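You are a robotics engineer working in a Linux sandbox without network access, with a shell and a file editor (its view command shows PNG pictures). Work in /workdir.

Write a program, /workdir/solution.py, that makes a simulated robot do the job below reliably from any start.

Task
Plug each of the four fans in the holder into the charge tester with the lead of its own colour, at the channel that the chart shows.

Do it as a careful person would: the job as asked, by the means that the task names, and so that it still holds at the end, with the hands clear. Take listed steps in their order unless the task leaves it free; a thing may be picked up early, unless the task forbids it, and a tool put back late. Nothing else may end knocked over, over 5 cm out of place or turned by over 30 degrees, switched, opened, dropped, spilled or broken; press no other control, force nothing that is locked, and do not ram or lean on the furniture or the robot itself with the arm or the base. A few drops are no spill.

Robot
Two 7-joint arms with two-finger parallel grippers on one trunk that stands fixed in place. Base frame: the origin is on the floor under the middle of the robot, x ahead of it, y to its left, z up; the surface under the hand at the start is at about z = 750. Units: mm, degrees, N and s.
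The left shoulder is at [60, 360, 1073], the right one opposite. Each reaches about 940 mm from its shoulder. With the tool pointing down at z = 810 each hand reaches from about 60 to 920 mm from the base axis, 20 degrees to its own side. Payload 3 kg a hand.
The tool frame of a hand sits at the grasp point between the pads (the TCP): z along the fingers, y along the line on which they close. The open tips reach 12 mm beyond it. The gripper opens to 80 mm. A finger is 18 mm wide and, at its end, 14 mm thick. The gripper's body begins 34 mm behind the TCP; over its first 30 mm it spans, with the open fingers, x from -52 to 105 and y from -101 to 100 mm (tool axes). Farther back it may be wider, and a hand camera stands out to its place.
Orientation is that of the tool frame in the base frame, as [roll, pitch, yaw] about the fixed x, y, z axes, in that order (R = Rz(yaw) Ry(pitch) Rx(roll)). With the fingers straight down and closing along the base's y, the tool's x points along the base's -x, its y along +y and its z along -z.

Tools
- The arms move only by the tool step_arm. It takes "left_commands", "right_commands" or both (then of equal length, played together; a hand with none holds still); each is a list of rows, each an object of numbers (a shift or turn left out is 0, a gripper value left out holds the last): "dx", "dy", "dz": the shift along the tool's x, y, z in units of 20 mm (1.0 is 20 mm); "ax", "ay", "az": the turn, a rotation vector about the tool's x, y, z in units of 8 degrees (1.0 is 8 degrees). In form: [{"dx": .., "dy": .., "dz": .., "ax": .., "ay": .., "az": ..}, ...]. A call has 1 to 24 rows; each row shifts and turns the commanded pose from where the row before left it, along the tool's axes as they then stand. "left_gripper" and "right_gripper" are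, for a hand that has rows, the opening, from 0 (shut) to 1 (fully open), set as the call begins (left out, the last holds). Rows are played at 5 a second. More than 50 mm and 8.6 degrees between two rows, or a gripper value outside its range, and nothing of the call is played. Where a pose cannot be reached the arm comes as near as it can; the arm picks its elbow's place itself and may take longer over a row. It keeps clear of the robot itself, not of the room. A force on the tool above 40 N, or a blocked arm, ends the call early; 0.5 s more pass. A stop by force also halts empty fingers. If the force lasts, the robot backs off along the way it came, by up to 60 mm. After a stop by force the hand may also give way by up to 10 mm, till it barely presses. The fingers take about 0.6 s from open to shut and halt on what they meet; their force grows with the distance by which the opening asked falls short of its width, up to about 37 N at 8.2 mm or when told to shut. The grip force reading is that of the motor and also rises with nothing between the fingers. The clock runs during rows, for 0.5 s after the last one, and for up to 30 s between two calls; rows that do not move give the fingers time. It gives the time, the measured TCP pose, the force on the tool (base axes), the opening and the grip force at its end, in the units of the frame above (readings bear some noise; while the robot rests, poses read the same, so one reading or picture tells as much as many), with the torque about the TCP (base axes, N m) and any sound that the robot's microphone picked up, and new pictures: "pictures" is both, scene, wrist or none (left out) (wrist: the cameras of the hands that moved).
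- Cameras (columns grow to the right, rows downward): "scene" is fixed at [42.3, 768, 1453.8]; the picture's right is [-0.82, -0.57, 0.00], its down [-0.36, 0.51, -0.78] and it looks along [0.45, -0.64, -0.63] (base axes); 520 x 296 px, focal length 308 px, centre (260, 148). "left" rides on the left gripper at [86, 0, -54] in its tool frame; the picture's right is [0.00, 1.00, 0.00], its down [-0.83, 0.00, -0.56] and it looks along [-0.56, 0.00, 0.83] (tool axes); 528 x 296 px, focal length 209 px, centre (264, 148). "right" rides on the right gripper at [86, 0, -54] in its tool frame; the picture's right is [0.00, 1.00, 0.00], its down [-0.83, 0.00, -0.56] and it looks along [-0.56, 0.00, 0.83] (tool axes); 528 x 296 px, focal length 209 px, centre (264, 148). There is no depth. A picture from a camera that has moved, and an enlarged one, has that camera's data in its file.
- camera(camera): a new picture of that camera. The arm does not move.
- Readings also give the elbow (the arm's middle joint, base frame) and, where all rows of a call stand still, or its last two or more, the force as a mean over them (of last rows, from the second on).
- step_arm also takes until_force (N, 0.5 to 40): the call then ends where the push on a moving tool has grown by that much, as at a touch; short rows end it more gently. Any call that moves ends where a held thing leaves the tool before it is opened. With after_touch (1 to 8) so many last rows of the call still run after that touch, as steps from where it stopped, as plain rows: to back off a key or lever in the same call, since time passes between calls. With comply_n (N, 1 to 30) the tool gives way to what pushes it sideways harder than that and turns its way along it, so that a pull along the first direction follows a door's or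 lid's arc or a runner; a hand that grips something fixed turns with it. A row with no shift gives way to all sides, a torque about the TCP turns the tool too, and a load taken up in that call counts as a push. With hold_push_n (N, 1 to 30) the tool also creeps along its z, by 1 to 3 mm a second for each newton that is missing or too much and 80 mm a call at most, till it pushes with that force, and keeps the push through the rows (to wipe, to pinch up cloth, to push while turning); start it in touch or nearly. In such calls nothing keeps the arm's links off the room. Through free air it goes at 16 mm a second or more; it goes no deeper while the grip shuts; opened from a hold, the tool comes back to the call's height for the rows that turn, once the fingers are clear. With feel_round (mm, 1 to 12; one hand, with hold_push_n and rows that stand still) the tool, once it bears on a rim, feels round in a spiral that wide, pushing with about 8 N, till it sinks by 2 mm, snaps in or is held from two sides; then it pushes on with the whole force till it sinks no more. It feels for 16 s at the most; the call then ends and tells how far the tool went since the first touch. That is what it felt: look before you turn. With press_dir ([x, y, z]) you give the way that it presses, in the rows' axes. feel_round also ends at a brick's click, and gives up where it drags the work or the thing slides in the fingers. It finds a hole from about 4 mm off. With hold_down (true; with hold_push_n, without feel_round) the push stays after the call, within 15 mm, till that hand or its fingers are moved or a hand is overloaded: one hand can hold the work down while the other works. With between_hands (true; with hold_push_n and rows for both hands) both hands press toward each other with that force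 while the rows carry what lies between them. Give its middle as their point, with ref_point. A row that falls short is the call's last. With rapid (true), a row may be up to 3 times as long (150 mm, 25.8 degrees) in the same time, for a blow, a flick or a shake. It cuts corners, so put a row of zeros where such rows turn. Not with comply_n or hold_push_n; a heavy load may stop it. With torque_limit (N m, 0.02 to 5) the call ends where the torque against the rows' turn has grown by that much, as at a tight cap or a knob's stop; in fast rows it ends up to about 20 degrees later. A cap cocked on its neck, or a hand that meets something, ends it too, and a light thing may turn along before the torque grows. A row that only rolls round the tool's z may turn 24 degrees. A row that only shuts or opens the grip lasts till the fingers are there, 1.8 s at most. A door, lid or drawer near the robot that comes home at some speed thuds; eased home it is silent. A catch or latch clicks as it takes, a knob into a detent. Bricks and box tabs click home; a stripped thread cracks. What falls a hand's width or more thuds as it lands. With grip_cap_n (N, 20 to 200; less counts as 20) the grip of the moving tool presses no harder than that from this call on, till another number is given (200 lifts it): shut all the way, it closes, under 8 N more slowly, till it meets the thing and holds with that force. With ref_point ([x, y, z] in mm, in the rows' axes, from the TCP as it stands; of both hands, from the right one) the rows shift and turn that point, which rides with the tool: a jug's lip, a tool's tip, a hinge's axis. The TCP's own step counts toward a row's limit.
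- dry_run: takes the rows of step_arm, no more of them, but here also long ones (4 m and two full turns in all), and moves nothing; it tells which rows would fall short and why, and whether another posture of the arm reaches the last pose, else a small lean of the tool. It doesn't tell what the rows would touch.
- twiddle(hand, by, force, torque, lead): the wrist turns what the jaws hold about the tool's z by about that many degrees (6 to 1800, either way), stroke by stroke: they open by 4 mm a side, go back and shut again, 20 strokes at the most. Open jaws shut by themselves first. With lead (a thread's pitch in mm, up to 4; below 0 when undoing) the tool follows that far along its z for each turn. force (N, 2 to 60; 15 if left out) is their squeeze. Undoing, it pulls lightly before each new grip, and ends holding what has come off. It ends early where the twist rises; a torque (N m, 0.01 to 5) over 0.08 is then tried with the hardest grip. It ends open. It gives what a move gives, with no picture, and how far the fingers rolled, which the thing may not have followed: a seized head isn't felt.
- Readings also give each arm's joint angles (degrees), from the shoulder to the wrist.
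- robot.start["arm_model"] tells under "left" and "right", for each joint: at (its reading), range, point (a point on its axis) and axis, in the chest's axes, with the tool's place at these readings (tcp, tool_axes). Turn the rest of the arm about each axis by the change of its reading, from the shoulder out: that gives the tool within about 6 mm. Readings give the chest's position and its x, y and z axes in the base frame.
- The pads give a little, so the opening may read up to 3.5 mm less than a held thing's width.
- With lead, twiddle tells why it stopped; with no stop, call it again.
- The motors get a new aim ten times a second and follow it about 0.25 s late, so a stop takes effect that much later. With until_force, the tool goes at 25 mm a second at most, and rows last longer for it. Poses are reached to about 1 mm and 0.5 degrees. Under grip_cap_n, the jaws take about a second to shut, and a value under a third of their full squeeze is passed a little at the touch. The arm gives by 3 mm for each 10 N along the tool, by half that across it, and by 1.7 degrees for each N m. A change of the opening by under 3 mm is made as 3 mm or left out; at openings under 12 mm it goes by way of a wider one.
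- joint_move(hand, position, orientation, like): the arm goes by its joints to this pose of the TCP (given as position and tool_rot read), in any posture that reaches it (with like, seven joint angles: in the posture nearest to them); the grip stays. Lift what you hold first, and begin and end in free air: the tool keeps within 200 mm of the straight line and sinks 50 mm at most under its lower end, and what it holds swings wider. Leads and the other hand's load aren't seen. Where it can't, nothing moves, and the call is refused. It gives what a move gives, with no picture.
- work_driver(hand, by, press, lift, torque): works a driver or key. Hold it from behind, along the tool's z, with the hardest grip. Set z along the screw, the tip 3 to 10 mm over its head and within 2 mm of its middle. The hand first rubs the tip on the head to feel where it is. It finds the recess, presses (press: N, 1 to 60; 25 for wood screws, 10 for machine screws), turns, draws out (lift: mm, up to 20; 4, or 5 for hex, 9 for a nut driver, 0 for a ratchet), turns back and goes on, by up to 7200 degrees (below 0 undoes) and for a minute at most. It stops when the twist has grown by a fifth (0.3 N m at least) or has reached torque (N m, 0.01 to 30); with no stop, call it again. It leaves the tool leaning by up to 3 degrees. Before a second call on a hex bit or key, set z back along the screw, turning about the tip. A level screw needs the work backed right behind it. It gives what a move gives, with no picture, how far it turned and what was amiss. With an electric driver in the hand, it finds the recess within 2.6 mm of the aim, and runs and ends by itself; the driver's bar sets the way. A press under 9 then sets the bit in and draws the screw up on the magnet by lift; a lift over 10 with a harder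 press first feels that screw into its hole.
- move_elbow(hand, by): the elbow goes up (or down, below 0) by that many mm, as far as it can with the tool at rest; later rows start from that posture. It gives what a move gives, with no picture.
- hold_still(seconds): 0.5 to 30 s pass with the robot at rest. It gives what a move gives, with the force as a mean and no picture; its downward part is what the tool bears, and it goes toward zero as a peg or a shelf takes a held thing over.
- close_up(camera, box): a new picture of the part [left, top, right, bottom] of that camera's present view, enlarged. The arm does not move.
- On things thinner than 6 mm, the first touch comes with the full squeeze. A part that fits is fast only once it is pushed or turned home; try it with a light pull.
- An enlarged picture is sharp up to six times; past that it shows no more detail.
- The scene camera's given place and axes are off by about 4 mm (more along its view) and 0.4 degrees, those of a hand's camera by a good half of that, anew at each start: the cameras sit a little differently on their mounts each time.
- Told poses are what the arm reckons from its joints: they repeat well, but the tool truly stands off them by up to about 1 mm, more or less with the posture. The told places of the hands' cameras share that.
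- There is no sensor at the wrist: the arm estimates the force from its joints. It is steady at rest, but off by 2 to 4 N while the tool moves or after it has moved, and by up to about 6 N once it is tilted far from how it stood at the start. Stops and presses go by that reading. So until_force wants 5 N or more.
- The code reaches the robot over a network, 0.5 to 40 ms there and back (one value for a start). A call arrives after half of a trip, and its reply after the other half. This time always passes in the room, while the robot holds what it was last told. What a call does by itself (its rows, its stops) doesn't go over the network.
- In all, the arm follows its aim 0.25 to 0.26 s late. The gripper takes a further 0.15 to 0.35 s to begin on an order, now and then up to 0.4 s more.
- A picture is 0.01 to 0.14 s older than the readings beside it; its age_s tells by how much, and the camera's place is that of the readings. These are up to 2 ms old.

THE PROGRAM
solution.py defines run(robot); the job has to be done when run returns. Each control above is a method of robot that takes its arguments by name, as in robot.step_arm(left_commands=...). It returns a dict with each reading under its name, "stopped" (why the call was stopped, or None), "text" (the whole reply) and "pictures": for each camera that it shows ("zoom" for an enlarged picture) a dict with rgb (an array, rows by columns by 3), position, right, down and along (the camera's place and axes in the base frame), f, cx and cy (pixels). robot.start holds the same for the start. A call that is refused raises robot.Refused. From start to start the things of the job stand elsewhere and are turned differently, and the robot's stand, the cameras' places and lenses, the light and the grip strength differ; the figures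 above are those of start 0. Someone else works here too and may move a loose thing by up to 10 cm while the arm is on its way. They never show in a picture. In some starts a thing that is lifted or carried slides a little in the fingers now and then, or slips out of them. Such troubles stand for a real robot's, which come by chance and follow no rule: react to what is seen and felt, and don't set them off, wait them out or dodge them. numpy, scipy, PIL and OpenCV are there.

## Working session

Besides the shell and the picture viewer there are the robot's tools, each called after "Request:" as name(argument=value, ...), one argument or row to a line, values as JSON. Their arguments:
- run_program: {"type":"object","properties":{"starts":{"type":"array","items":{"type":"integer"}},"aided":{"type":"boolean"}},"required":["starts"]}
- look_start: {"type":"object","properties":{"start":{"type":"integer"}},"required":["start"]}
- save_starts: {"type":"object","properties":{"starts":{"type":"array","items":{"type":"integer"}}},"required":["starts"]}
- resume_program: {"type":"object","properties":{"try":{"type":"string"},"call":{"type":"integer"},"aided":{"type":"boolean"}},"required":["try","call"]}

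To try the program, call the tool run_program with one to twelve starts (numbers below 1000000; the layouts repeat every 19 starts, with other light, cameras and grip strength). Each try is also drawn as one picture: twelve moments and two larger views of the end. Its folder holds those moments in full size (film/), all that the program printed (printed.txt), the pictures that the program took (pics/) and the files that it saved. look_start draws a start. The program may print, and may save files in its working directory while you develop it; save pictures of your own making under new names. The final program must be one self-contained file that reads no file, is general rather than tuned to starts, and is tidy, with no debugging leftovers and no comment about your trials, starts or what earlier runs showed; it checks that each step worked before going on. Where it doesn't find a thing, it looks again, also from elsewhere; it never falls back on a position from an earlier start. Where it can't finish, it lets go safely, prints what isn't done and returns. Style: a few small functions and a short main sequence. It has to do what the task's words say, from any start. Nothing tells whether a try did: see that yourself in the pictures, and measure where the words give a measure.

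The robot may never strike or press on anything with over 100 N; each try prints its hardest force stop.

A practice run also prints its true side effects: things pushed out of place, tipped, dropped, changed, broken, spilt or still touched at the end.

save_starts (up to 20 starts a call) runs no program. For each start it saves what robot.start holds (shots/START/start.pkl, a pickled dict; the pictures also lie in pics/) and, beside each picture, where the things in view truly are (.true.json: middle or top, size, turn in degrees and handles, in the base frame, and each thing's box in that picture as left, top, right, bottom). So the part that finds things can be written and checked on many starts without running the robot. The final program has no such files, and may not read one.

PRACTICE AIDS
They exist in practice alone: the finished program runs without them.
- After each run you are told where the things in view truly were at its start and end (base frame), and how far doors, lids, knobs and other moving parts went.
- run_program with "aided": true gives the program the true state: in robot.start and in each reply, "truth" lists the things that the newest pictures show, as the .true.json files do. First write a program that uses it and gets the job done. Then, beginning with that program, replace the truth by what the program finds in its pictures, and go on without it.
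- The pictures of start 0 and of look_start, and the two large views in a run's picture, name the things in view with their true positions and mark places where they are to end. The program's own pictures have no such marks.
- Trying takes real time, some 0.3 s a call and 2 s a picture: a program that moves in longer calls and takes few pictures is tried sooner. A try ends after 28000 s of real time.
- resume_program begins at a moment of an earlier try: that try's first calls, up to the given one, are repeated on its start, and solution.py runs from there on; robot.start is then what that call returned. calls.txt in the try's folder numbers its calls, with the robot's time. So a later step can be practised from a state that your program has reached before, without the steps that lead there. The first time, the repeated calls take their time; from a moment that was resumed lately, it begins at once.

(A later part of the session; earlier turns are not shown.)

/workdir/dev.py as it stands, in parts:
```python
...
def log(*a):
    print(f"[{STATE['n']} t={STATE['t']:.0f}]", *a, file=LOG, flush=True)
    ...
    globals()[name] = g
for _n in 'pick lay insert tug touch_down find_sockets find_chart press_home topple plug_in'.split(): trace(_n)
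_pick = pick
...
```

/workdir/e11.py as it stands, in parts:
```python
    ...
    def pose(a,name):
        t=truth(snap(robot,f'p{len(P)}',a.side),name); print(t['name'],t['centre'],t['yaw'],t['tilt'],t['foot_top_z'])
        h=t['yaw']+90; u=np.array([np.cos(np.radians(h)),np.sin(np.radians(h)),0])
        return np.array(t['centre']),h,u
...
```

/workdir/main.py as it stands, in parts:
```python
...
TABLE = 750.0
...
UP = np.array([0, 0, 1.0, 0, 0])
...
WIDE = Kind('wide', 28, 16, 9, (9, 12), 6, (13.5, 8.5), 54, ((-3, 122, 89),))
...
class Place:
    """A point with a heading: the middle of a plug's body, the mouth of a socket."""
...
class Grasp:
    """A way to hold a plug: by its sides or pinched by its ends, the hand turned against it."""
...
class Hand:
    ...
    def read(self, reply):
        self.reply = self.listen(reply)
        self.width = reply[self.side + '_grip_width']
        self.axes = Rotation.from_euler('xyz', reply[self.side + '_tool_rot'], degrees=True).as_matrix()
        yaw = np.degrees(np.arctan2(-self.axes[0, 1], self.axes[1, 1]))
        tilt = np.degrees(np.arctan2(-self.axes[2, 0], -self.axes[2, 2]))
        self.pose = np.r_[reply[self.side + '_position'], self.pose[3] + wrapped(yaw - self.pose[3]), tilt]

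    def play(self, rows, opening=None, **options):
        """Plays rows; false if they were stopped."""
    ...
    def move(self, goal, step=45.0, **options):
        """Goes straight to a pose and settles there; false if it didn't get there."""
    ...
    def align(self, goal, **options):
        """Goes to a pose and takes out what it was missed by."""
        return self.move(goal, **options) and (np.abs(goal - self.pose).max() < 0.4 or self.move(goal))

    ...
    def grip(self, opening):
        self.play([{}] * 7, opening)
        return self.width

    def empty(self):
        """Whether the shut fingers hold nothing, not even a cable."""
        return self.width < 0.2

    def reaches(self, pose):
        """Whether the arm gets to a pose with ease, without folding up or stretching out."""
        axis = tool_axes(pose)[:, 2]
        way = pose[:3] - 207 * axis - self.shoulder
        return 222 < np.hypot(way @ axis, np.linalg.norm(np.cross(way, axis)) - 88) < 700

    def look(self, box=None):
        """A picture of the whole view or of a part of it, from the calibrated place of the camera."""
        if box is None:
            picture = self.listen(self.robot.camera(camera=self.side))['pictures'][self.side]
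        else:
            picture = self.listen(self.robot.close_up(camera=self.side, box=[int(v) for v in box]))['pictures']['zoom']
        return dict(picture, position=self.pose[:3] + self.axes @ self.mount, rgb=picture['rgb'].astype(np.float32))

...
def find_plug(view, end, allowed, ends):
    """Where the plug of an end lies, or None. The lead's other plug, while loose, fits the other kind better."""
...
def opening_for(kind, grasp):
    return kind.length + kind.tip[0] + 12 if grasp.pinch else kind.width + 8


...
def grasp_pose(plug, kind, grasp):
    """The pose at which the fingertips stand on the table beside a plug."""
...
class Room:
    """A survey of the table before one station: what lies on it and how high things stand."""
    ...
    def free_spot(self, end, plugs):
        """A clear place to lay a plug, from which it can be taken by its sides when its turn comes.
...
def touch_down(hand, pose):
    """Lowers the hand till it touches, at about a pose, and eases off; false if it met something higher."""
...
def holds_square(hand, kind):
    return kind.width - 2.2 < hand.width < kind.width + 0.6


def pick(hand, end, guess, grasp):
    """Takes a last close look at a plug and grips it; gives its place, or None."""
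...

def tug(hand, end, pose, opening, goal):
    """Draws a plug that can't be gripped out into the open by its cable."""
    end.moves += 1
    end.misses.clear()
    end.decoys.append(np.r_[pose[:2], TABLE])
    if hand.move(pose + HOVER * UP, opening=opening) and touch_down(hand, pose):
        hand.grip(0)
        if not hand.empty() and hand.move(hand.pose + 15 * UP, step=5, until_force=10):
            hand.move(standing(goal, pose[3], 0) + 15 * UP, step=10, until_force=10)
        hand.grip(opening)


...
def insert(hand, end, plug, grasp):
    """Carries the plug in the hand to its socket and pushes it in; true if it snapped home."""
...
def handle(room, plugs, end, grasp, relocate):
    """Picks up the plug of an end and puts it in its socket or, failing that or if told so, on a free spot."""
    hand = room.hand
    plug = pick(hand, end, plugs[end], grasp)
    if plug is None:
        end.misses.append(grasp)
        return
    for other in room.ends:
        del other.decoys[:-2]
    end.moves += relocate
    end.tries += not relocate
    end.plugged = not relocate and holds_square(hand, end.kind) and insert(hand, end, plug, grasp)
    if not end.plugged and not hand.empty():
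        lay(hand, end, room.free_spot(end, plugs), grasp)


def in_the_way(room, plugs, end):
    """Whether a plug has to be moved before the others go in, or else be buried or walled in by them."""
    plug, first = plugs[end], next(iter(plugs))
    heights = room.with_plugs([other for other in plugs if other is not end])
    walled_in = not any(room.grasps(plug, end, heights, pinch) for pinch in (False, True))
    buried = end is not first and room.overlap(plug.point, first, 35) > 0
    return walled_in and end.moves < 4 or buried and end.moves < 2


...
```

```bash
cd /workdir && grep -n "RESULT\|fit " runs/042_start3012/log.txt | cut -c1-220; ls runs/042_start3012/pics; cat mos.py
```

```text
23:[11 t=1032]   fit 0.75 at [ 365.  -269.5  754.5] h -94 err [1.4 5. ] -42.0 z [750.0, 766.0] tilt 90
35:[21 t=1053] RESULT pick Place(point=array([ 365. , -269.5,  754.5]), heading=np.int64(-94)) 8.4
38:[22 t=1053] RESULT before [365.0, -275.0, 758.0] tilt 90 z [750.0, 766.0] yaw -51.0 hand [ 365.4 -265.9  763.1  -94.     6.2] w 8.4
41:[24 t=1056] RESULT open [365.0, -275.0, 758.0] tilt 90 z [750.0, 766.0] yaw -133.0 hand [ 365.4 -265.9  763.1  -94.     6.2] w 42.3
44:[26 t=1058] RESULT start [365.0, -275.0, 758.0] tilt 90 z [750.0, 766.0] yaw -133.0 hand [ 380.9 -267.5  769.8  -94.1    6. ] w 42.3
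47:[28 t=1060] RESULT sweep 0.25 [369.0, -275.0, 758.0] tilt 90 z [750.0, 766.0] yaw -175.0 hand [ 385.7 -267.7  771.8  -94.1    6. ] w 42.3
50:[30 t=1062] RESULT sweep 0.5 [373.0, -275.0, 758.0] tilt 90 z [750.0, 766.0] yaw -3.0 hand [ 389.8 -267.5  774.9  -94.1    6.5] w 42.3
53:[32 t=1064] RESULT sweep 0.7 [376.0, -274.0, 758.0] tilt 90 z [750.0, 766.0] yaw -1.0 hand [ 393.  -268.   776.9  -94.1    6.3] w 42.3
56:[34 t=1065] RESULT sweep 1.0 [382.0, -273.0, 758.0] tilt 90 z [750.0, 766.0] yaw 2.0 hand [ 397.2 -267.8  777.3  -94.1    6. ] w 42.3
59:[36 t=1066] RESULT up [381.0, -273.0, 758.0] tilt 90 z [750.0, 766.0] yaw -172.0 hand [ 397.1 -268.   802.4  -94.1    6. ] w 42.3
71:[44 t=1080]   fit 0.79 at [ 383.5 -267.   754.5] h -94 err [-1.1  3.3] -12.0 z [750.0, 766.0] tilt 90
83:[54 t=1100] RESULT pick Place(point=array([ 383.5, -267. ,  754.5]), heading=np.int64(-94)) 8.4
86:[55 t=1100] RESULT before [383.0, -272.0, 758.0] tilt 91 z [750.0, 766.0] yaw 45.0 hand [ 383.8 -263.9  763.2  -94.1    5.9] w 8.4
89:[57 t=1102] RESULT open [383.0, -272.0, 758.0] tilt 90 z [750.0, 766.0] yaw -55.0 hand [ 383.8 -263.9  763.2  -94.1    5.9] w 42.3
92:[59 t=1104] RESULT start [383.0, -272.0, 758.0] tilt 90 z [750.0, 766.0] yaw -55.0 hand [ 367.5 -263.4  769.6  -94.1    5.9] w 42.3
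95:[61 t=1106] RESULT sweep 0.25 [380.0, -272.0, 758.0] tilt 90 z [750.0, 766.0] yaw -48.0 hand [ 364.1 -261.7  772.3  -94.1    6.1] w 42.3
98:[63 t=1108] RESULT sweep 0.5 [375.0, -273.0, 758.0] tilt 90 z [750.0, 766.0] yaw -77.0 hand [ 359.  -262.5  775.1  -94.1    5.9] w 42.3
101:[65 t=1110] RESULT sweep 0.7 [374.0, -273.0, 758.0] tilt 90 z [750.0, 767.0] yaw -180.0 hand [ 357.1 -262.   777.7  -94.1    5.9] w 42.3
104:[67 t=1112] RESULT sweep 1.0 [371.0, -273.0, 759.0] tilt 90 z [750.0, 768.0] yaw -179.0 hand [ 351.5 -261.9  777.7  -94.1    5.9] w 42.3
107:[69 t=1113] RESULT up [374.0, -273.0, 758.0] tilt 90 z [750.0, 766.0] yaw -100.0 hand [ 351.8 -261.8  802.2  -94.1    5.9] w 42.3
583_zoom.json
583_zoom.png
585_zoom.json
585_zoom.png
587_zoom.json
587_zoom.png
592_right.json
592_right.png
593_zoom.json
593_zoom.png
595_zoom.json
595_zoom.png
606_zoom.json
606_zoom.png
608_zoom.json
608_zoom.png
610_zoom.json
610_zoom.png
612_zoom.json
612_zoom.png
614_zoom.json
614_zoom.png
616_zoom.json
616_zoom.png
618_zoom.json
618_zoom.png
620_zoom.json
620_zoom.png
625_right.json
625_right.png
626_zoom.json
626_zoom.png
629_zoom.json
629_zoom.png
640_zoom.json
640_zoom.png
642_zoom.json
642_zoom.png
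644_zoom.json
644_zoom.png
646_zoom.json
646_zoom.png
648_zoom.json
648_zoom.png
650_zoom.json
650_zoom.png
652_zoom.json
652_zoom.png
654_zoom.json
654_zoom.png
import sys,cv2,numpy as np
d=sys.argv[1];cols=int(sys.argv[2]);ims=[]
for n in sys.argv[3:]:
    import glob
    f=glob.glob(f'{d}/pics/{int(n):03d}_*.png')[0];im=cv2.imread(f);im=cv2.resize(im,(528,296));im=np.ascontiguousarray(im[::-1,::-1])
    cv2.putText(im,n,(5,20),0,0.7,(0,255,255),2);ims.append(im)
while len(ims)%cols: ims.append(ims[0]*0)
cv2.imwrite('tmp/s.png',np.vstack([np.hstack(ims[i:i+cols]) for i in range(0,len(ims),cols)]))
```

```bash
cd /workdir && python3 mos.py runs/042_start3012 3 606 608 610 612 614 616 618 620 654
```

```text
(no output)
```

View /workdir/tmp/s.png

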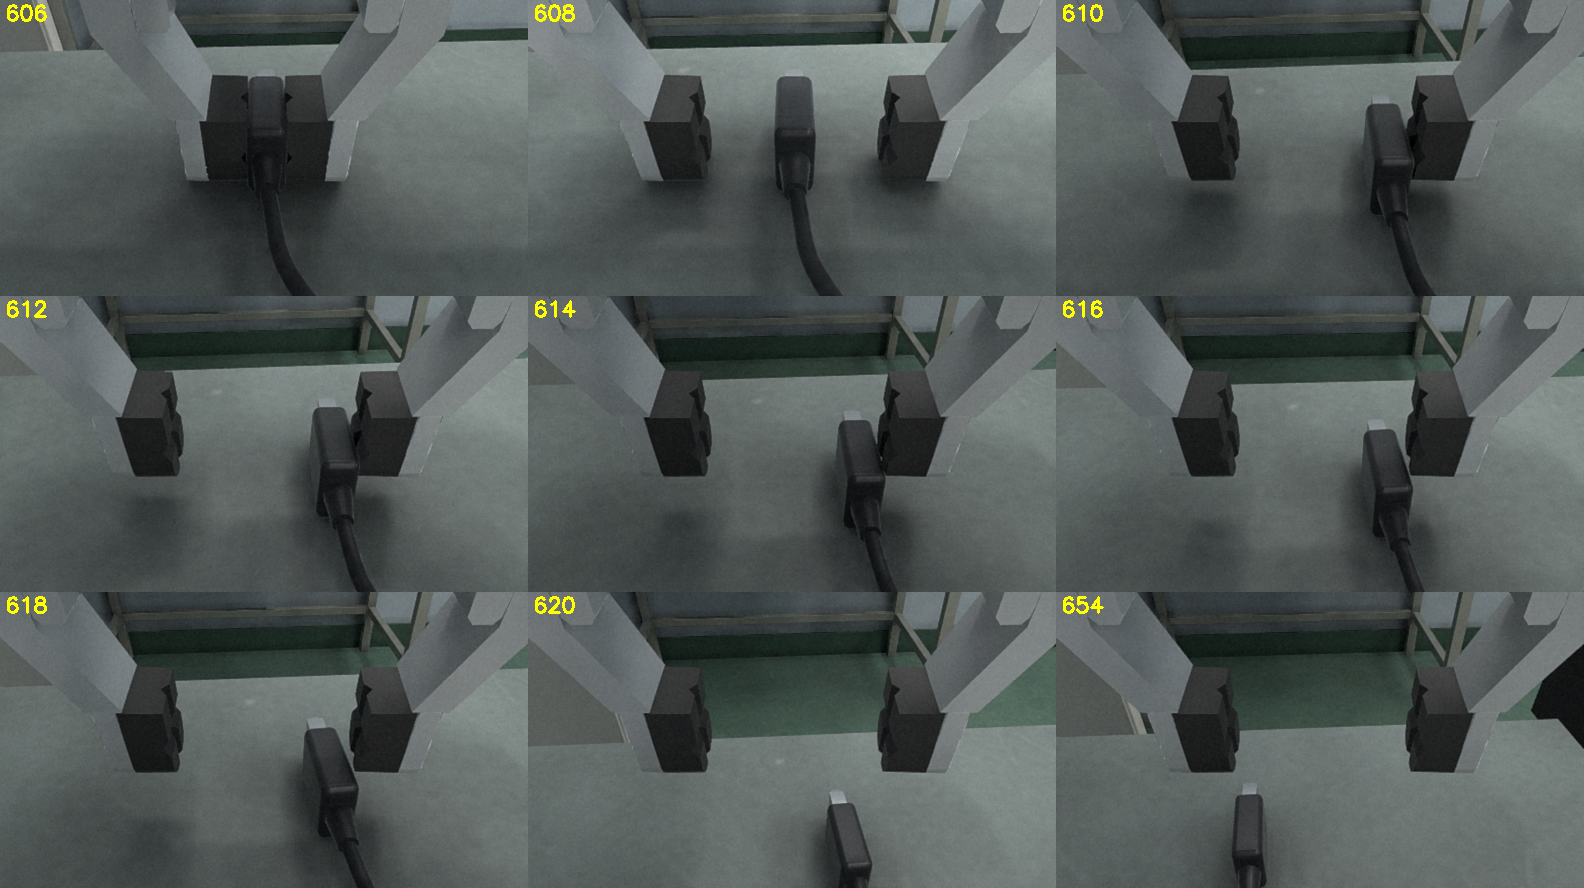

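```bash
cd /workdir && cat > exp.py <<'EOF'

def show(hand, end, note):
    hand.look([132, 150, 396, 296]); t = TRUTH['wide black plug']
    log('RESULT', note, t['centre'], 'tilt', t['tilt'], 'z', t['foot_top_z'], 'yaw', t['yaw'], 'hand', hand.pose, 'w', hand.width, hand.reply['right_force'])

def topple(hand, kind, side):
    end = None
    across = np.r_[side * hand.axes[:, 1], 0, 0]
    foot = np.r_[hand.pose[:4], 0]
    foot[2] = TABLE + 12
    hand.grip(kind.width + 8)
    hand.move(foot + (kind.width + 8) * UP)
    hand.grip(0)
    start = foot - 4 * across
    hand.align(start + (kind.width + 5) * UP)
    show(hand, end, 'above')
    hand.move(start + (kind.width - 3) * UP, step=0.8, until_force=5)
    show(hand, end, 'touch')
    top = hand.pose.copy()
    radius = np.hypot(kind.width, kind.height)
    for angle in np.linspace(-np.arctan2(kind.height, kind.width), np.arctan2(kind.width, kind.height), 5)[1:]:
        hand.move(top + (radius * np.sin(angle) + kind.height) * across + (radius * np.cos(angle) - kind.width) * UP, step=2)
        show(hand, end, f'roll {np.degrees(angle):.0f}')
    hand.move(hand.pose + 4 * UP, step=1)
    show(hand, end, 'up 4')
    hand.move(hand.pose + 25 * UP)
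    show(hand, end, 'up')

def experiment(left, right, ends):
    hand = right
    end = next(e for e in ends if e.kind is WIDE and e.colour == 'black')
    for k in range(2):
        room = Room(hand, ends, WIDE)
        plug = find_plug(room.view, end, room.table, ends)
        g = Grasp(False, 0, 6)
        p = pick(hand, end, plug, g)
        end.tries = k
        log('RESULT pick', p, hand.width)
        if p and hand.width < 11:
            topple(hand, WIDE, (-1) ** k)
        elif p:
            hand.grip(24); break
EOF
SOCK=510,290 PLUGGED="small,wide purple,wide white,wide pink" EXP=1 python3 mk.py 30
```

```text
['small white', 'wide white', 'small pink', 'wide pink', 'small purple', 'wide purple', 'small black']
```

Request:
resume_program(
  try="041_start3012",
  call=526,
  aided=true,
)

```text
start 3012: the program ran to its end; ended at 1127 s after 78 calls; force stops 0; side effects: none; picture: runs/043_start3012/film.png
truly, at the start (base frame, mm): white lead middle [444.0, 72.0, 752.0]; wide white plug middle [423.0, -191.0, 754.0], turned 173.0 degrees; pink lead middle [327.0, 4.0, 752.0]; small pink plug middle [319.0, 268.0, 754.0], turned 2.0 degrees; wide pink plug middle [334.0, -263.0, 754.0], turned -178.0 degrees; purple lead middle [446.0, -3.0, 754.0]; wide purple plug middle [445.0, -267.0, 754.0], turned 179.0 degrees; black lead middle [452.0, 56.0, 756.0]; wide black plug middle [484.0, -206.0, 754.0], turned -175.0 degrees; pink test fan middle [598.0, 214.0, 804.0], turned -180.0 degrees; purple test fan middle [598.0, 138.0, 804.0], turned -180.0 degrees; white test fan middle [598.0, 290.0, 804.0], turned -180.0 degrees; black test fan middle [598.0, 62.0, 804.0], turned -180.0 degrees; wiring chart middle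 [810.0, -23.0, 883.0], turned -91.0 degrees
truly, at the end (base frame, mm): white lead middle [413.0, 76.0, 771.0]; small white plug middle [500.0, 288.0, 796.0], turned -82.0 degrees; pink lead middle [428.0, -1.0, 787.0]; small pink plug middle [502.0, 214.0, 796.0], turned -89.0 degrees; wide pink plug middle [499.0, -229.0, 797.0], turned -97.0 degrees; purple lead middle [381.0, 15.0, 768.0]; small purple plug middle [502.0, 139.0, 796.0], turned -91.0 degrees; black lead middle [362.0, -38.0, 766.0]; small black plug middle [502.0, 62.0, 796.0], turned -90.0 degrees; wide black plug middle [365.0, -275.0, 758.0], turned -114.0 degrees; red tape gun middle [459.0, 524.0, 779.0], turned 10.0 degrees; white test fan middle [597.0, 290.0, 804.0], turned -180.0 degrees; shipping label middle [680.0, 670.0, 825.0], turned -90.0 degrees; pink test fan middle [598.0, 214.0, 804.0], turned -180.0 degrees; black test fan middle [598.0, 62.0, 804.0], turned -180.0 degrees; label feeder middle [706.0, 670.0, 787.0], turned -90.0 degrees
dev abort
```

```bash
cd /workdir && grep -n "RESULT\|fit " runs/043_start3012/log.txt | cut -c1-220; ls runs/043_start3012/pics | grep png | tr '\n' ' '
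```

```text
23:[11 t=1032]   fit 0.75 at [ 365.  -269.   754.5] h -94 err [1.  5.3] -42.0 z [750.0, 766.0] tilt 90
35:[21 t=1053] RESULT pick Place(point=array([ 365. , -269. ,  754.5]), heading=np.int64(-94)) 8.4
43:[27 t=1061] RESULT above [365.0, -275.0, 758.0] tilt 90 z [750.0, 766.0] yaw -135.0 hand [ 361.6 -264.8  783.   -93.9   -0.3] w 0.0 [2.4, 0.8, 1.8]
46:[29 t=1064] RESULT touch [365.0, -275.0, 758.0] tilt 90 z [750.0, 766.0] yaw -3.0 hand [ 361.5 -265.3  778.   -93.9   -0.3] w 0.0 [2.2, 2.1, 0.8]
49:[31 t=1065] RESULT roll -7 [365.0, -275.0, 758.0] tilt 90 z [750.0, 766.0] yaw -137.0 hand [ 367.8 -265.6  780.4  -93.9   -0.1] w 0.0 [0.8, -0.1, 1.3]
52:[33 t=1067] RESULT roll 16 [365.0, -275.0, 758.0] tilt 90 z [750.0, 766.0] yaw -137.0 hand [ 376.1 -265.7  779.3  -93.9   -0.2] w 0.0 [1.1, 1.1, 0.8]
55:[35 t=1069] RESULT roll 38 [366.0, -275.0, 758.0] tilt 90 z [750.0, 767.0] yaw -3.0 hand [ 381.1 -266.6  778.2  -93.9   -0.3] w 0.0 [0.8, 1.4, 3.7]
58:[37 t=1071] RESULT roll 61 [372.0, -275.0, 759.0] tilt 90 z [750.0, 768.0] yaw -3.0 hand [ 390.9 -267.   776.1  -93.9   -0.2] w 0.0 [10.5, 2.6, 19.2]
61:[39 t=1073] RESULT up 4 [370.0, -275.0, 759.0] tilt 90 z [750.0, 768.0] yaw -3.0 hand [ 389.  -267.1  777.4  -93.9   -0.2] w 0.0 [3.7, 1.6, 10.4]
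64:[41 t=1074] RESULT up [365.0, -275.0, 758.0] tilt 90 z [750.0, 766.0] yaw -97.0 hand [ 386.9 -267.2  798.5  -93.9   -0.2] w 0.0 [0.5, 1.1, 0.5]
75:[48 t=1086]   fit 0.75 at [ 367.  -269.5  754.5] h -98 err [5.8 5.7] -91.0 z [750.0, 766.0] tilt 90
87:[58 t=1106] RESULT pick Place(point=array([ 367. , -269.5,  754.5]), heading=np.int64(-98)) 8.4
95:[64 t=1114] RESULT above [366.0, -275.0, 758.0] tilt 90 z [750.0, 766.0] yaw -64.0 hand [ 371.4 -266.   782.5  -98.3   -0. ] w 0.0 [2.1, -0.1, 2.0]
98:[66 t=1116] RESULT touch [366.0, -275.0, 758.0] tilt 90 z [750.0, 766.0] yaw -2.0 hand [ 370.9 -266.7  778.1  -97.9    0.2] w 0.0 [1.3, 1.1, 2.6]
101:[68 t=1118] RESULT roll -7 [366.0, -275.0, 758.0] tilt 90 z [750.0, 766.0] yaw -66.0 hand [ 364.2 -266.1  780.1  -97.9    0.2] w 0.0 [0.6, 1.3, 1.9]
104:[70 t=1120] RESULT roll 16 [366.0, -275.0, 758.0] tilt 90 z [750.0, 766.0] yaw -66.0 hand [ 357.  -264.5  780.3  -97.9    0.2] w 0.0 [1.4, 1.0, 0.7]
107:[72 t=1121] RESULT roll 38 [365.0, -275.0, 758.0] tilt 90 z [750.0, 766.0] yaw 173.0 hand [ 351.2 -264.   778.   -97.4    0.3] w 0.0 [2.1, 2.9, 6.1]
110:[74 t=1124] RESULT roll 61 [362.0, -275.0, 759.0] tilt 90 z [750.0, 768.0] yaw 172.0 hand [ 345.7 -263.4  777.8  -97.9    0.1] w 0.0 [-3.3, 4.9, 27.4]
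113:[76 t=1126] RESULT up 4 [362.0, -275.0, 759.0] tilt 90 z [750.0, 768.0] yaw 172.0 hand [ 345.3 -263.3  778.   -97.9    0.1] w 0.0 [-1.6, 3.8, 13.7]
116:[78 t=1127] RESULT up [365.0, -275.0, 758.0] tilt 90 z [750.0, 766.0] yaw -114.0 hand [ 345.1 -263.5  797.7  -97.9    0.2] w 0.0 [1.2, 3.2, 0.7]
584_zoom.png 586_zoom.png 588_zoom.png 592_right.png 593_zoom.png 595_zoom.png 611_zoom.png 613_zoom.png 615_zoom.png 617_zoom.png 619_zoom.png 621_zoom.png 624_zoom.png 626_zoom.png 630_right.png 631_zoom.png 633_zoom.png 649_zoom.png 651_zoom.png 653_zoom.png 655_zoom.png 657_zoom.png 659_zoom.png 661_zoom.png 663_zoom.png 
```

```bash
cd /workdir && python3 - <<'EOF'
s=open('exp.py').read()
a=s.index("    top = hand.pose.copy()"); b=s.index("    hand.move(hand.pose + 4 * UP, step=1)")
s=s[:a]+'''    hand.play([{}] * 8, hold_push_n=8)
    show(hand, end, 'press')
    for k in range(3):
        hand.play([dict(dy=side * 0.5 / 20)] * 18, hold_push_n=8)
        show(hand, end, f'roll {k}')
'''+s[b:]
open('exp.py','w').write(s)
EOF
SOCK=510,290 PLUGGED="small,wide purple,wide white,wide pink" EXP=1 python3 mk.py 30
```

```text
['small white', 'wide white', 'small pink', 'wide pink', 'small purple', 'wide purple', 'small black']
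```

Request:
resume_program(
  try="041_start3012",
  call=526,
  aided=true,
)

```text
start 3012: the program ran to its end; ended at 1140 s after 77 calls; force stops 0; side effects: none; picture: runs/044_start3012/film.png
truly, at the start (base frame, mm): white lead middle [444.0, 72.0, 752.0]; wide white plug middle [423.0, -191.0, 754.0], turned 173.0 degrees; pink lead middle [327.0, 4.0, 752.0]; small pink plug middle [319.0, 268.0, 754.0], turned 2.0 degrees; wide pink plug middle [334.0, -263.0, 754.0], turned -178.0 degrees; purple lead middle [446.0, -3.0, 754.0]; wide purple plug middle [445.0, -267.0, 754.0], turned 179.0 degrees; black lead middle [452.0, 56.0, 756.0]; wide black plug middle [484.0, -206.0, 754.0], turned -175.0 degrees; pink test fan middle [598.0, 214.0, 804.0], turned -180.0 degrees; purple test fan middle [598.0, 138.0, 804.0], turned -180.0 degrees; white test fan middle [598.0, 290.0, 804.0], turned -180.0 degrees; black test fan middle [598.0, 62.0, 804.0], turned -180.0 degrees; wiring chart middle [810.0, -23.0, 883.0], turned -91.0 degrees
truly, at the end (base frame, mm): white lead middle [413.0, 77.0, 771.0]; small white plug middle [500.0, 288.0, 796.0], turned -82.0 degrees; pink lead middle [428.0, -1.0, 787.0]; small pink plug middle [502.0, 214.0, 796.0], turned -89.0 degrees; wide pink plug middle [499.0, -229.0, 797.0], turned -97.0 degrees; purple lead middle [381.0, 15.0, 768.0]; small purple plug middle [502.0, 139.0, 796.0], turned -91.0 degrees; black lead middle [362.0, -36.0, 765.0]; small black plug middle [502.0, 62.0, 796.0], turned -90.0 degrees; wide black plug middle [395.0, -264.0, 758.0], turned -81.0 degrees; red tape gun middle [459.0, 524.0, 779.0], turned 10.0 degrees; white test fan middle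 [597.0, 290.0, 804.0], turned -180.0 degrees; shipping label middle [680.0, 670.0, 825.0], turned -90.0 degrees; pink test fan middle [598.0, 214.0, 804.0], turned -180.0 degrees; black test fan middle [598.0, 62.0, 804.0], turned -180.0 degrees; label feeder middle [706.0, 670.0, 787.0], turned -90.0 degrees
dev abort
```

```bash
cd /workdir && grep -n "RESULT\|fit " runs/044_start3012/log.txt | cut -c1-220; ls runs/044_start3012/pics | grep png | tr '\n' ' '
```

```text
22:[10 t=1031]   fit 0.75 at [ 365.  -269.5  754.5] h -94 err [1.4 5. ] -42.0 z [750.0, 766.0] tilt 90
34:[20 t=1052] RESULT pick Place(point=array([ 365. , -269.5,  754.5]), heading=np.int64(-94)) 8.4
42:[26 t=1060] RESULT above [365.0, -275.0, 758.0] tilt 90 z [750.0, 766.0] yaw -126.0 hand [ 361.  -265.9  782.8  -93.4   -0. ] w 0.0 [-0.6, 0.8, 1.5]
45:[28 t=1063] RESULT touch [365.0, -275.0, 758.0] tilt 90 z [750.0, 766.0] yaw -3.0 hand [ 361.1 -266.2  778.1  -93.8   -0.1] w 0.0 [0.9, 1.1, -0.8]
48:[30 t=1065] RESULT press [365.0, -275.0, 758.0] tilt 90 z [750.0, 766.0] yaw -3.0 hand [ 361.2 -266.2  778.1  -93.8   -0. ] w 0.0 [-1.4, 0.0, 5.4]
51:[32 t=1069] RESULT roll 0 [368.0, -275.0, 759.0] tilt 90 z [750.0, 768.0] yaw -3.0 hand [ 369.8 -266.2  779.6  -93.8   -0.1] w 0.0 [-0.1, 1.9, 8.4]
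54:[34 t=1073] RESULT roll 1 [374.0, -276.0, 758.0] tilt 90 z [750.0, 766.0] yaw -4.0 hand [ 380.4 -266.9  777.6  -93.7   -0. ] w 0.0 [2.0, 0.9, 2.9]
57:[36 t=1077] RESULT roll 2 [380.0, -276.0, 754.0] tilt 90 z [750.0, 759.0] yaw 0.0 hand [ 387.4 -268.2  770.9  -93.8   -0.1] w 0.0 [-2.6, 0.6, 8.2]
60:[38 t=1079] RESULT up 4 [382.0, -275.0, 755.0] tilt 90 z [750.0, 760.0] yaw 5.0 hand [ 388.6 -267.8  772.2  -93.8   -0.1] w 0.0 [1.1, 0.9, -0.6]
63:[40 t=1080] RESULT up [381.0, -275.0, 756.0] tilt 90 z [750.0, 763.0] yaw 6.0 hand [ 388.3 -267.8  797.3  -93.8    0.1] w 0.0 [-0.1, 1.0, 0.7]
75:[48 t=1092]   fit 0.79 at [ 371.5 -269.5  754.5] h -90 err [11.   2.5] -138.0 z [750.0, 766.0] tilt 90
87:[58 t=1113] RESULT pick Place(point=array([ 371.5, -269.5,  754.5]), heading=np.int64(-90)) 8.4
94:[63 t=1120] RESULT above [372.0, -274.0, 758.0] tilt 90 z [750.0, 766.0] yaw -35.0 hand [ 376.2 -266.6  782.8  -89.8   -0. ] w 0.0 [0.8, 0.1, 0.9]
97:[65 t=1122] RESULT touch [372.0, -274.0, 758.0] tilt 90 z [750.0, 766.0] yaw -176.0 hand [ 375.8 -266.2  778.2  -89.8   -0.2] w 0.0 [1.9, 0.4, 0.8]
100:[67 t=1125] RESULT press [372.0, -274.0, 758.0] tilt 90 z [750.0, 766.0] yaw -150.0 hand [ 375.8 -266.2  778.1  -89.8   -0.1] w 0.0 [0.7, 1.1, 7.3]
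103:[69 t=1129] RESULT roll 0 [370.0, -274.0, 759.0] tilt 90 z [750.0, 767.0] yaw -179.0 hand [ 368.4 -266.4  779.5  -89.8   -0.1] w 0.0 [3.5, 1.3, 6.9]
106:[71 t=1133] RESULT roll 1 [365.0, -274.0, 759.0] tilt 90 z [750.0, 768.0] yaw -179.0 hand [ 358.6 -266.4  779.9  -89.8   -0.1] w 0.0 [-1.1, 1.4, 7.4]
109:[73 t=1137] RESULT roll 2 [395.0, -264.0, 758.0] tilt 90 z [750.0, 766.0] yaw -81.0 hand [ 348.9 -266.   764.8  -89.8   -0.2] w 0.0 [-0.2, 1.9, 0.8]
112:[75 t=1139] RESULT up 4 [395.0, -264.0, 758.0] tilt 90 z [750.0, 766.0] yaw -81.0 hand [ 349.3 -266.4  769.2  -89.8   -0. ] w 0.0 [-0.8, 2.8, 0.2]
115:[77 t=1140] RESULT up [395.0, -264.0, 758.0] tilt 90 z [750.0, 766.0] yaw -81.0 hand [ 349.  -266.9  794.4  -89.8   -0. ] w 0.0 [-0.8, 2.3, 1.0]
584_zoom.png 586_zoom.png 588_zoom.png 591_right.png 592_zoom.png 594_zoom.png 610_zoom.png 612_zoom.png 614_zoom.png 616_zoom.png 619_zoom.png 621_zoom.png 623_zoom.png 625_zoom.png 630_right.png 631_zoom.png 633_zoom.png 648_zoom.png 650_zoom.png 652_zoom.png 654_zoom.png 657_zoom.png 659_zoom.png 661_zoom.png 663_zoom.png 
```

```bash
cd /workdir && cp main.py main_v10.py && cat > /tmp/e.py <<'EOF'
import sys; sys.path.insert(0,'/workdir')
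s=open('/workdir/main.py').read()
a=s.index("def topple(hand, kind, side):"); b=s.index("def tug(hand")
s=s[:a]+'''def set_down(hand, end, spot, grasp):
    """Carries the plug in the hand to a spot on the table."""
    for tilt in (np.clip(grasp.tilt, -25, 25), grasp.tilt / 3, 0):
        pose = grasp_pose(spot, end.kind, Grasp(grasp.pinch, grasp.turn, tilt))
        if hand.reaches(pose + 40 * UP):
            break
    hand.move(np.r_[hand.pose[:2], max(hand.pose[2], pose[2] + 40), hand.pose[3:]], step=15)
    hand.move(np.r_[pose[:2], hand.pose[2], pose[3:]], step=15)
    return not hand.empty() and touch_down(hand, pose)


def roll_over(hand, kind, side):
    """Rolls the plug that stands on its edge between the fingers flat under their tips, and takes it by its sides
    before the cable can twist it back."""
    foot, way = hand.pose, side * (kind.width + kind.height)
    press = partial(hand.play, hold_push_n=8, press_dir=(-hand.axes[2]).tolist())
    hand.grip(kind.width + 8)
    hand.move(foot + (kind.width + 5) * UP)
    if hand.align(foot - 0.44 * way * np.r_[hand.axes[:, 1], 0, 0] + (kind.width + 3) * UP, opening=0):
        press([{}] * 10 + [{'dy': way / 20 / 30}] * 30)
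        press([{}] * 8, kind.width + 6)
        hand.grip(0)


'''+s[b:]
old=s[s.index("    end.plugged = not relocate and holds_square(hand, end.kind) and insert"):s.index("def in_the_way")]
new='''    if not relocate and hand.width < end.kind.height + 1 and set_down(hand, end, room.free_spot(end, plugs), grasp):
        roll_over(hand, end.kind, (-1) ** end.tries)
    end.plugged = not relocate and holds_square(hand, end.kind) and insert(hand, end, plug, grasp)
    if not end.plugged and not hand.empty():
        set_down(hand, end, room.free_spot(end, plugs), grasp)
        hand.grip(opening_for(end.kind, grasp))


'''
s=s.replace(old,new)
open('/workdir/main.py','w').write(s)
EOF
python3 /tmp/e.py && sed -i "s/'pick lay insert tug touch_down find_sockets find_chart press_home topple plug_in'/'pick set_down insert tug touch_down find_sockets find_chart press_home roll_over plug_in'/" dev.py && cat > exp.py <<'EOF'

def show(hand, end, note):
    hand.look([132, 150, 396, 296]); t = TRUTH['wide black plug']
    log('RESULT', note, t['centre'], 'tilt', t['tilt'], 'z', t['foot_top_z'], 'yaw', t['yaw'], 'hand', hand.pose, 'w', hand.width, hand.reply['right_force'])

def experiment(left, right, ends):
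    hand = right
    end = next(e for e in ends if e.kind is WIDE and e.colour == 'black')
    for k, tilt in enumerate((6, 6, 6, 6, 15, 15, 25, 25)):
        room = Room(hand, ends, WIDE)
        plug = find_plug(room.view, end, room.table, ends)
        g = Grasp(False, 0, tilt)
        p = pick(hand, end, plug, g)
        log('RESULT pick', tilt, p, hand.width)
        if p and hand.width < 11:
            set_down(hand, end, Place(np.array([368, -268, 754.]), -92), g)
            show(hand, end, 'set')
            roll_over(hand, WIDE, (-1) ** k)
            show(hand, end, f'rolled {(-1) ** k}')
        hand.grip(24)
EOF
SOCK=510,290 PLUGGED="small,wide purple,wide white,wide pink" EXP=1 python3 mk.py 30
```

```text
['small white', 'wide white', 'small pink', 'wide pink', 'small purple', 'wide purple', 'small black']
```

Request:
resume_program(
  try="041_start3012",
  call=526,
  aided=true,
)

```text
start 3012: the program ran to its end; ended at 1477 s after 245 calls; force stops 3, the hardest at 40 N; side effects: ct black lead b is still touched; picture: runs/045_start3012/film.png
truly, at the start (base frame, mm): white lead middle [444.0, 72.0, 752.0]; wide white plug middle [423.0, -191.0, 754.0], turned 173.0 degrees; pink lead middle [327.0, 4.0, 752.0]; small pink plug middle [319.0, 268.0, 754.0], turned 2.0 degrees; wide pink plug middle [334.0, -263.0, 754.0], turned -178.0 degrees; purple lead middle [446.0, -3.0, 754.0]; wide purple plug middle [445.0, -267.0, 754.0], turned 179.0 degrees; black lead middle [452.0, 56.0, 756.0]; wide black plug middle [484.0, -206.0, 754.0], turned -175.0 degrees; pink test fan middle [598.0, 214.0, 804.0], turned -180.0 degrees; purple test fan middle [598.0, 138.0, 804.0], turned -180.0 degrees; white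 test fan middle [598.0, 290.0, 804.0], turned -180.0 degrees; black test fan middle [598.0, 62.0, 804.0], turned -180.0 degrees; wiring chart middle [810.0, -23.0, 883.0], turned -91.0 degrees
truly, at the end (base frame, mm): white lead middle [413.0, 77.0, 771.0]; small white plug middle [500.0, 288.0, 796.0], turned -82.0 degrees; pink lead middle [428.0, -1.0, 786.0]; small pink plug middle [502.0, 214.0, 796.0], turned -89.0 degrees; wide pink plug middle [499.0, -229.0, 797.0], turned -97.0 degrees; purple lead middle [381.0, 15.0, 768.0]; small purple plug middle [502.0, 139.0, 796.0], turned -90.0 degrees; black lead middle [354.0, -36.0, 763.0]; small black plug middle [502.0, 62.0, 796.0], turned -90.0 degrees; wide black plug middle [368.0, -270.0, 755.0], turned -164.0 degrees; red tape gun middle [459.0, 524.0, 779.0], turned 10.0 degrees; white test fan middle [597.0, 290.0, 804.0], turned -180.0 degrees; shipping label middle [680.0, 670.0, 825.0], turned -90.0 degrees; black test fan middle [598.0, 62.0, 804.0], turned -180.0 degrees; pink test fan middle [598.0, 214.0, 804.0], turned -180.0 degrees; label feeder middle [706.0, 670.0, 787.0], turned -90.0 degrees
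dev abort
```

```bash
cd /workdir && grep -n "RESULT" runs/045_start3012/log.txt | cut -c1-220; grep -n -A12 "> roll_over" runs/045_start3012/log.txt | cut -c1-200 | head -40
```

```text
34:[20 t=1052] RESULT pick 6 Place(point=array([ 365. , -269.5,  754.5]), heading=np.int64(-94)) 8.4
46:[27 t=1063] RESULT set [368.0, -274.0, 759.0] tilt 89 z [751.0, 767.0] yaw -108.0 hand [ 368.1 -264.3  763.9  -92.     6. ] w 8.4 [0.7, 1.1, 1.1]
58:[36 t=1081] RESULT rolled 1 [351.0, -270.0, 756.0] tilt 90 z [750.0, 763.0] yaw -1.0 hand [ 381.2 -264.2  771.6  -91.9    5.9] w 15.1 [0.7, -1.0, 1.8]
82:[55 t=1118] RESULT pick 6 Place(point=array([ 338.5, -265. ,  754.5]), heading=np.int64(-98)) 8.4
95:[63 t=1130] RESULT set [368.0, -274.0, 759.0] tilt 90 z [751.0, 767.0] yaw -57.0 hand [ 368.2 -264.5  764.3  -91.8    5.8] w 8.4 [-0.1, 0.6, 0.9]
107:[72 t=1149] RESULT rolled -1 [364.0, -275.0, 754.0] tilt 90 z [750.0, 759.0] yaw -173.0 hand [ 355.  -264.3  771.7  -91.8    5.7] w 0.0 [-4.3, 3.8, 8.9]
130:[90 t=1184] RESULT pick 6 Place(point=array([ 379.5, -266.5,  754.5]), heading=np.int64(-86)) 8.4
143:[98 t=1196] RESULT set [368.0, -273.0, 759.0] tilt 90 z [751.0, 767.0] yaw -7.0 hand [ 368.1 -264.4  764.   -92.     5.9] w 8.4 [1.5, 3.4, 1.2]
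154:[106 t=1214] RESULT rolled 1 [374.0, -273.0, 754.0] tilt 90 z [750.0, 759.0] yaw 2.0 hand [ 379.8 -265.7  771.7  -92.     5.6] w 0.0 [-1.7, -0.9, 10.8]
177:[124 t=1248] RESULT pick 6 Place(point=array([ 374. , -266.5,  754.5]), heading=np.int64(-86)) 15.1
199:[141 t=1281] RESULT pick 15 Place(point=array([ 361.5, -268.5,  754.5]), heading=np.int64(-86)) 8.4
212:[149 t=1293] RESULT set [367.0, -274.0, 759.0] tilt 90 z [751.0, 767.0] yaw 15.0 hand [ 367.8 -262.7  765.4  -91.8   15.2] w 8.4 [1.8, 1.8, 1.9]
223:[157 t=1310] RESULT rolled 1 [365.0, -273.0, 755.0] tilt 90 z [750.0, 759.0] yaw 2.0 hand [ 381.5 -264.   773.2  -91.8   15.1] w 17.9 [-0.4, 0.5, 0.6]
246:[175 t=1343] RESULT pick 15 Place(point=array([ 364. , -267. ,  754.5]), heading=np.int64(-90)) 15.1
270:[194 t=1379] RESULT pick 25 Place(point=array([ 352.5, -272.5,  754.5]), heading=np.int64(-90)) 8.4
283:[202 t=1391] RESULT set [368.0, -270.0, 759.0] tilt 90 z [751.0, 767.0] yaw 119.0 hand [ 368.1 -260.6  765.8  -92.    25.1] w 8.4 [0.5, 1.3, 2.4]
295:[211 t=1410] RESULT rolled 1 [375.0, -269.0, 754.0] tilt 90 z [750.0, 759.0] yaw 0.0 hand [ 380.6 -259.6  773.4  -92.    25. ] w 0.0 [-2.1, 2.9, 11.4]
317:[228 t=1444] RESULT pick 25 Place(point=array([ 362. , -269. ,  754.5]), heading=np.int64(-90)) 8.4
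329:[235 t=1454] RESULT set [368.0, -270.0, 759.0] tilt 90 z [751.0, 767.0] yaw 169.0 hand [ 367.7 -261.6  766.1  -92.1   25.1] w 8.4 [1.8, 2.4, 0.6]
341:[244 t=1474] RESULT rolled -1 [364.0, -271.0, 754.0] tilt 90 z [750.0, 759.0] yaw -166.0 hand [ 354.8 -259.7  773.7  -91.9   25.3] w 0.0 [1.2, 1.2, 9.2]
47:[27 t=1063] > roll_over (right, wide, 1) 
48-[28 t=1065]    . s r 7 [ 368.1 -264.3  763.9] [-180.    6.   88.] w 24.4 F [0.8 1.2 1.3] q [-70 -52 115 157  89  42  56] {'right_gripper': 0.3}  
49-[29 t=1066]    . s r 3 [ 367.8 -264.5  785.3] [-180.    6.   88.] w 24.4 F [1.6 2.5 0.8] q [-66 -50 110 159  84  43  59]   
50-[30 t=1067]    . s r 3 [ 357.  -264.6  782.7] [-180.    6.   88.] w 0.0 F [0.8 1.1 0.7] q [-65 -50 111 160  85  42  59] {'right_gripper': 0.0}  
51-[31 t=1068]    . s r 3 [ 357.4 -263.8  782.7] [-180.    6.   88.] w 0.0 F [0.8 0.8 0.3] q [-65 -50 111 160  85  42  59]   
52-[32 t=1073]    . s r 20 [ 365.4 -263.3  781.3] [180.   6.  88.] w 0.0 F [-0.5 -0.3  9. ] q [-67 -50 111 159  85  42  58] {'hold_push_n': 8}  
53-[33 t=1078]    . s r 20 [ 381.  -264.7  772.1] [-180.    6.   88.] w 0.0 F [-0.2 -2.6  7.5] q [-71 -52 114 156  86  43  57] {'hold_push_n': 8}  
54-[34 t=1080]    . s r 8 [ 382.  -263.6  772. ] [-180.    6.   88.] w 21.6 F [3.1 0.6 7.9] q [-72 -52 114 155  86  43  57] {'hold_push_n': 8, 'right_gripper': 0.275}  
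55-[35 t=1081]    . s r 7 [ 381.2 -264.2  771.6] [-179.    6.   88.] w 15.1 F [ 0.7 -1.   1.8] q [-72 -52 114 155  85  44  57] {'right_gripper': 0.0} stopped in row 1 (right hand): the force on the to
56-[35 t=1081] < roll_over None
57-[36 t=1081]    pic 36r [132 150 396 296]
58-[36 t=1081] RESULT rolled 1 [351.0, -270.0, 756.0] tilt 90 z [750.0, 763.0] yaw -1.0 hand [ 381.2 -264.2  771.6  -91.9    5.9] w 15.1 [0.7, -1.0, 1.8]
59-[37 t=1083]    . s r 7 [ 381.  -264.2  771.6] [-179.    6.   88.] w 24.1 F [ 0.5 -1.1  1.9] q [-72 -52 114 155  85  44  57] {'right_gripper': 0.3}  
--
96:[63 t=1130] > roll_over (right, wide, -1) 
97-[64 t=1132]    . s r 7 [ 368.2 -264.5  764.4] [-180.    6.   88.] w 24.4 F [0.  0.6 1.1] q [-69 -55 114 157  90  46  56] {'right_gripper': 0.3}  
98-[65 t=1133]    . s r 3 [ 367.9 -265.2  784.8] [-180.    6.   88.] w 24.4 F [0.1 1.  0.4] q [-65 -53 110 158  86  46  58]   
99-[66 t=1134]    . s r 3 [ 379.1 -264.4  783.1] [180.   6.  88.] w 0.0 F [0.1 0.2 0.3] q [-67 -54 110 157  85  46  58] {'right_gripper': 0.0}  
100-[67 t=1136]    . s r 3 [ 379.2 -264.4  783.1] [-180.    6.   88.] w 0.0 F [0.9 0.5 0.7] q [-68 -54 110 157  85  46  58]   
101-[68 t=1140]    . s r 20 [ 372.4 -264.2  780.8] [-180.    6.   88.] w 0.0 F [ 1.6  3.1 11.2] q [-67 -54 111 157  86  46  58] {'hold_push_n': 8}  
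102-[69 t=1144]    . s r 20 [ 355.2 -264.1  772. ] [-180.    6.   88.] w 0.0 F [0.6 3.3 2.4] q [-65 -53 113 159  89  45  58] {'hold_push_n': 8}  
103-[70 t=1147]    . s r 8 [ 355.9 -263.5  772. ] [180.   6.  88.] w 22.1 F [1.  2.  7.3] q [-65 -53 113 159  89  44  57] {'hold_push_n': 8, 'right_gripper': 0.275}  
104-[71 t=1149]    . s r 7 [ 355.  -264.3  771.7] [180.   6.  88.] w 0.0 F [-4.3  3.8  8.9] q [-65 -53 113 159  90  44  57] {'right_gripper': 0.0}  
105-[71 t=1149] < roll_over None
106-[72 t=1149]    pic 72r [132 150 396 296]
107-[72 t=1149] RESULT rolled -1 [364.0, -275.0, 754.0] tilt 90 z [750.0, 759.0] yaw -173.0 hand [ 355.  -264.3  771.7  -91.8    5.7] w 0.0 [-4.3, 3.8, 8.9]
108-[73 t=1152]    . s r 7 [ 354.8 -264.3  771.9] [180.   6.  88.] w 24.1 F [-1.2  2.1  2.5] q [-65 -53 113 159  89  44  57] {'right_gripper': 0.3}  
--
144:[98 t=1196] > roll_over (right, wide, 1) 
145-[99 t=1198]    . s r 7 [ 368.1 -264.3  764.1] [-180.    6.   88.] w 24.4 F [1.3 3.3 1.3] q [-71 -51 116 157  88  41  56] {'right_gripper': 0.3}  
146-[100 t=1199]    . s r 3 [ 367.7 -264.6  784.9] [180.   6.  88.] w 24.4 F [0.5 2.8 1.6] q [-67 -49 111 159  84  42  59]   
147-[101 t=1200]    . s r 3 [ 357.2 -263.8  783.2] [-180.    6.   88.] w 0.0 F [1.8 0.9 2.4] q [-65 -48 111 160  84  41  59] {'right_gripper': 0.0}  
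148-[102 t=1205]    . s r 20 [ 365.6 -264.1  781. ] [180.   6.  88.] w 0.0 F [2.  2.5 9. ] q [-68 -49 112 159  85  42  58] {'hold_push_n': 8}  
149-[103 t=1209]    . s r 20 [ 379.7 -265.3  771.9] [-180.    6.   88.] w 10.1 F [-0.9  1.   3.6] q [-72 -51 114 156  85  42  57] {'hold_push_n': 8} stopped in row 20 (right hand): the force on the to
150-[104 t=1212]    . s r 8 [ 380.5 -265.2  771.9] [-180.    6.   88.] w 21.8 F [1.5 0.2 7.7] q [-72 -51 114 156  85  42  57] {'hold_push_n': 8, 'right_gripper': 0.275}  
151-[105 t=1214]    . s r 7 [ 379.8 -265.7  771.7] [-180.    6.   88.] w 0.0 F [-1.7 -0.9 10.8] q [-72 -51 114 156  86  42  57] {'right_gripper': 0.0}  
152-[105 t=1214] < roll_over None
153-[106 t=1214]    pic 106r [132 150 396 296]
154-[106 t=1214] RESULT rolled 1 [374.0, -273.0, 754.0] tilt 90 z [750.0, 759.0] yaw 2.0 hand [ 379.8 -265.7  771.7  -92.     5.6] w 0.0 [-1.7, -0.9, 10.8]
155-[107 t=1217]    . s r 7 [ 379.8 -265.7  771.9] [-180.    6.   88.] w 24.1 F [-0.3  0.7  1.7] q [-72 -51 114 156  85  42  57] {'right_gripper': 0.3}  
```

```bash
cd /workdir && python3 - <<'EOF'
s=open('main.py').read()
s=s.replace("press = partial(hand.play, hold_push_n=8,","press = partial(hand.play, hold_push_n=6,")
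s=s.replace("press([{}] * 8, kind.width + 6)","press([{}] * 6, kind.width + 24)")
s=s.replace("foot, way = hand.pose, side * (kind.width + kind.height)","foot, way = hand.pose, side * 0.9 * (kind.width + kind.height)")
s=s.replace("foot - 0.44 * way *","foot - way / 2 *")
open('main.py','w').write(s)
EOF
SOCK=510,290 PLUGGED="small,wide purple,wide white,wide pink" EXP=1 python3 mk.py 30
```

```text
['small white', 'wide white', 'small pink', 'wide pink', 'small purple', 'wide purple', 'small black']
```

Request:
resume_program(
  try="041_start3012",
  call=526,
  aided=true,
)

```text
start 3012: the program ran to its end; ended at 1421 s after 212 calls; force stops 1, the hardest at 40 N; side effects: ct pink lead is still touched; ct black lead is still touched; picture: runs/046_start3012/film.png
truly, at the start (base frame, mm): white lead middle [444.0, 72.0, 752.0]; wide white plug middle [423.0, -191.0, 754.0], turned 173.0 degrees; pink lead middle [327.0, 4.0, 752.0]; small pink plug middle [319.0, 268.0, 754.0], turned 2.0 degrees; wide pink plug middle [334.0, -263.0, 754.0], turned -178.0 degrees; purple lead middle [446.0, -3.0, 754.0]; wide purple plug middle [445.0, -267.0, 754.0], turned 179.0 degrees; black lead middle [452.0, 56.0, 756.0]; wide black plug middle [484.0, -206.0, 754.0], turned -175.0 degrees; pink test fan middle [598.0, 214.0, 804.0], turned -180.0 degrees; purple test fan middle [598.0, 138.0, 804.0], turned -180.0 degrees; white test fan middle [598.0, 290.0, 804.0], turned -180.0 degrees; black test fan middle [598.0, 62.0, 804.0], turned -180.0 degrees; wiring chart middle [810.0, -23.0, 883.0], turned -91.0 degrees
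truly, at the end (base frame, mm): white lead middle [413.0, 77.0, 771.0]; small white plug middle [500.0, 288.0, 796.0], turned -82.0 degrees; pink lead middle [428.0, -2.0, 784.0]; small pink plug middle [501.0, 214.0, 796.0], turned -89.0 degrees; wide pink plug middle [499.0, -229.0, 794.0], turned -97.0 degrees; purple lead middle [381.0, 15.0, 767.0]; small purple plug middle [502.0, 139.0, 796.0], turned -91.0 degrees; black lead middle [368.0, -37.0, 766.0]; small black plug middle [502.0, 62.0, 796.0], turned -90.0 degrees; wide black plug middle [386.0, -273.0, 755.0], turned 6.0 degrees; red tape gun middle [459.0, 524.0, 779.0], turned 10.0 degrees; white test fan middle [597.0, 290.0, 804.0], turned -180.0 degrees; shipping label middle [680.0, 670.0, 825.0], turned -90.0 degrees; black test fan middle [598.0, 62.0, 804.0], turned -180.0 degrees; pink test fan middle [598.0, 214.0, 804.0], turned -180.0 degrees; label feeder middle [706.0, 670.0, 787.0], turned -90.0 degrees
dev abort
```

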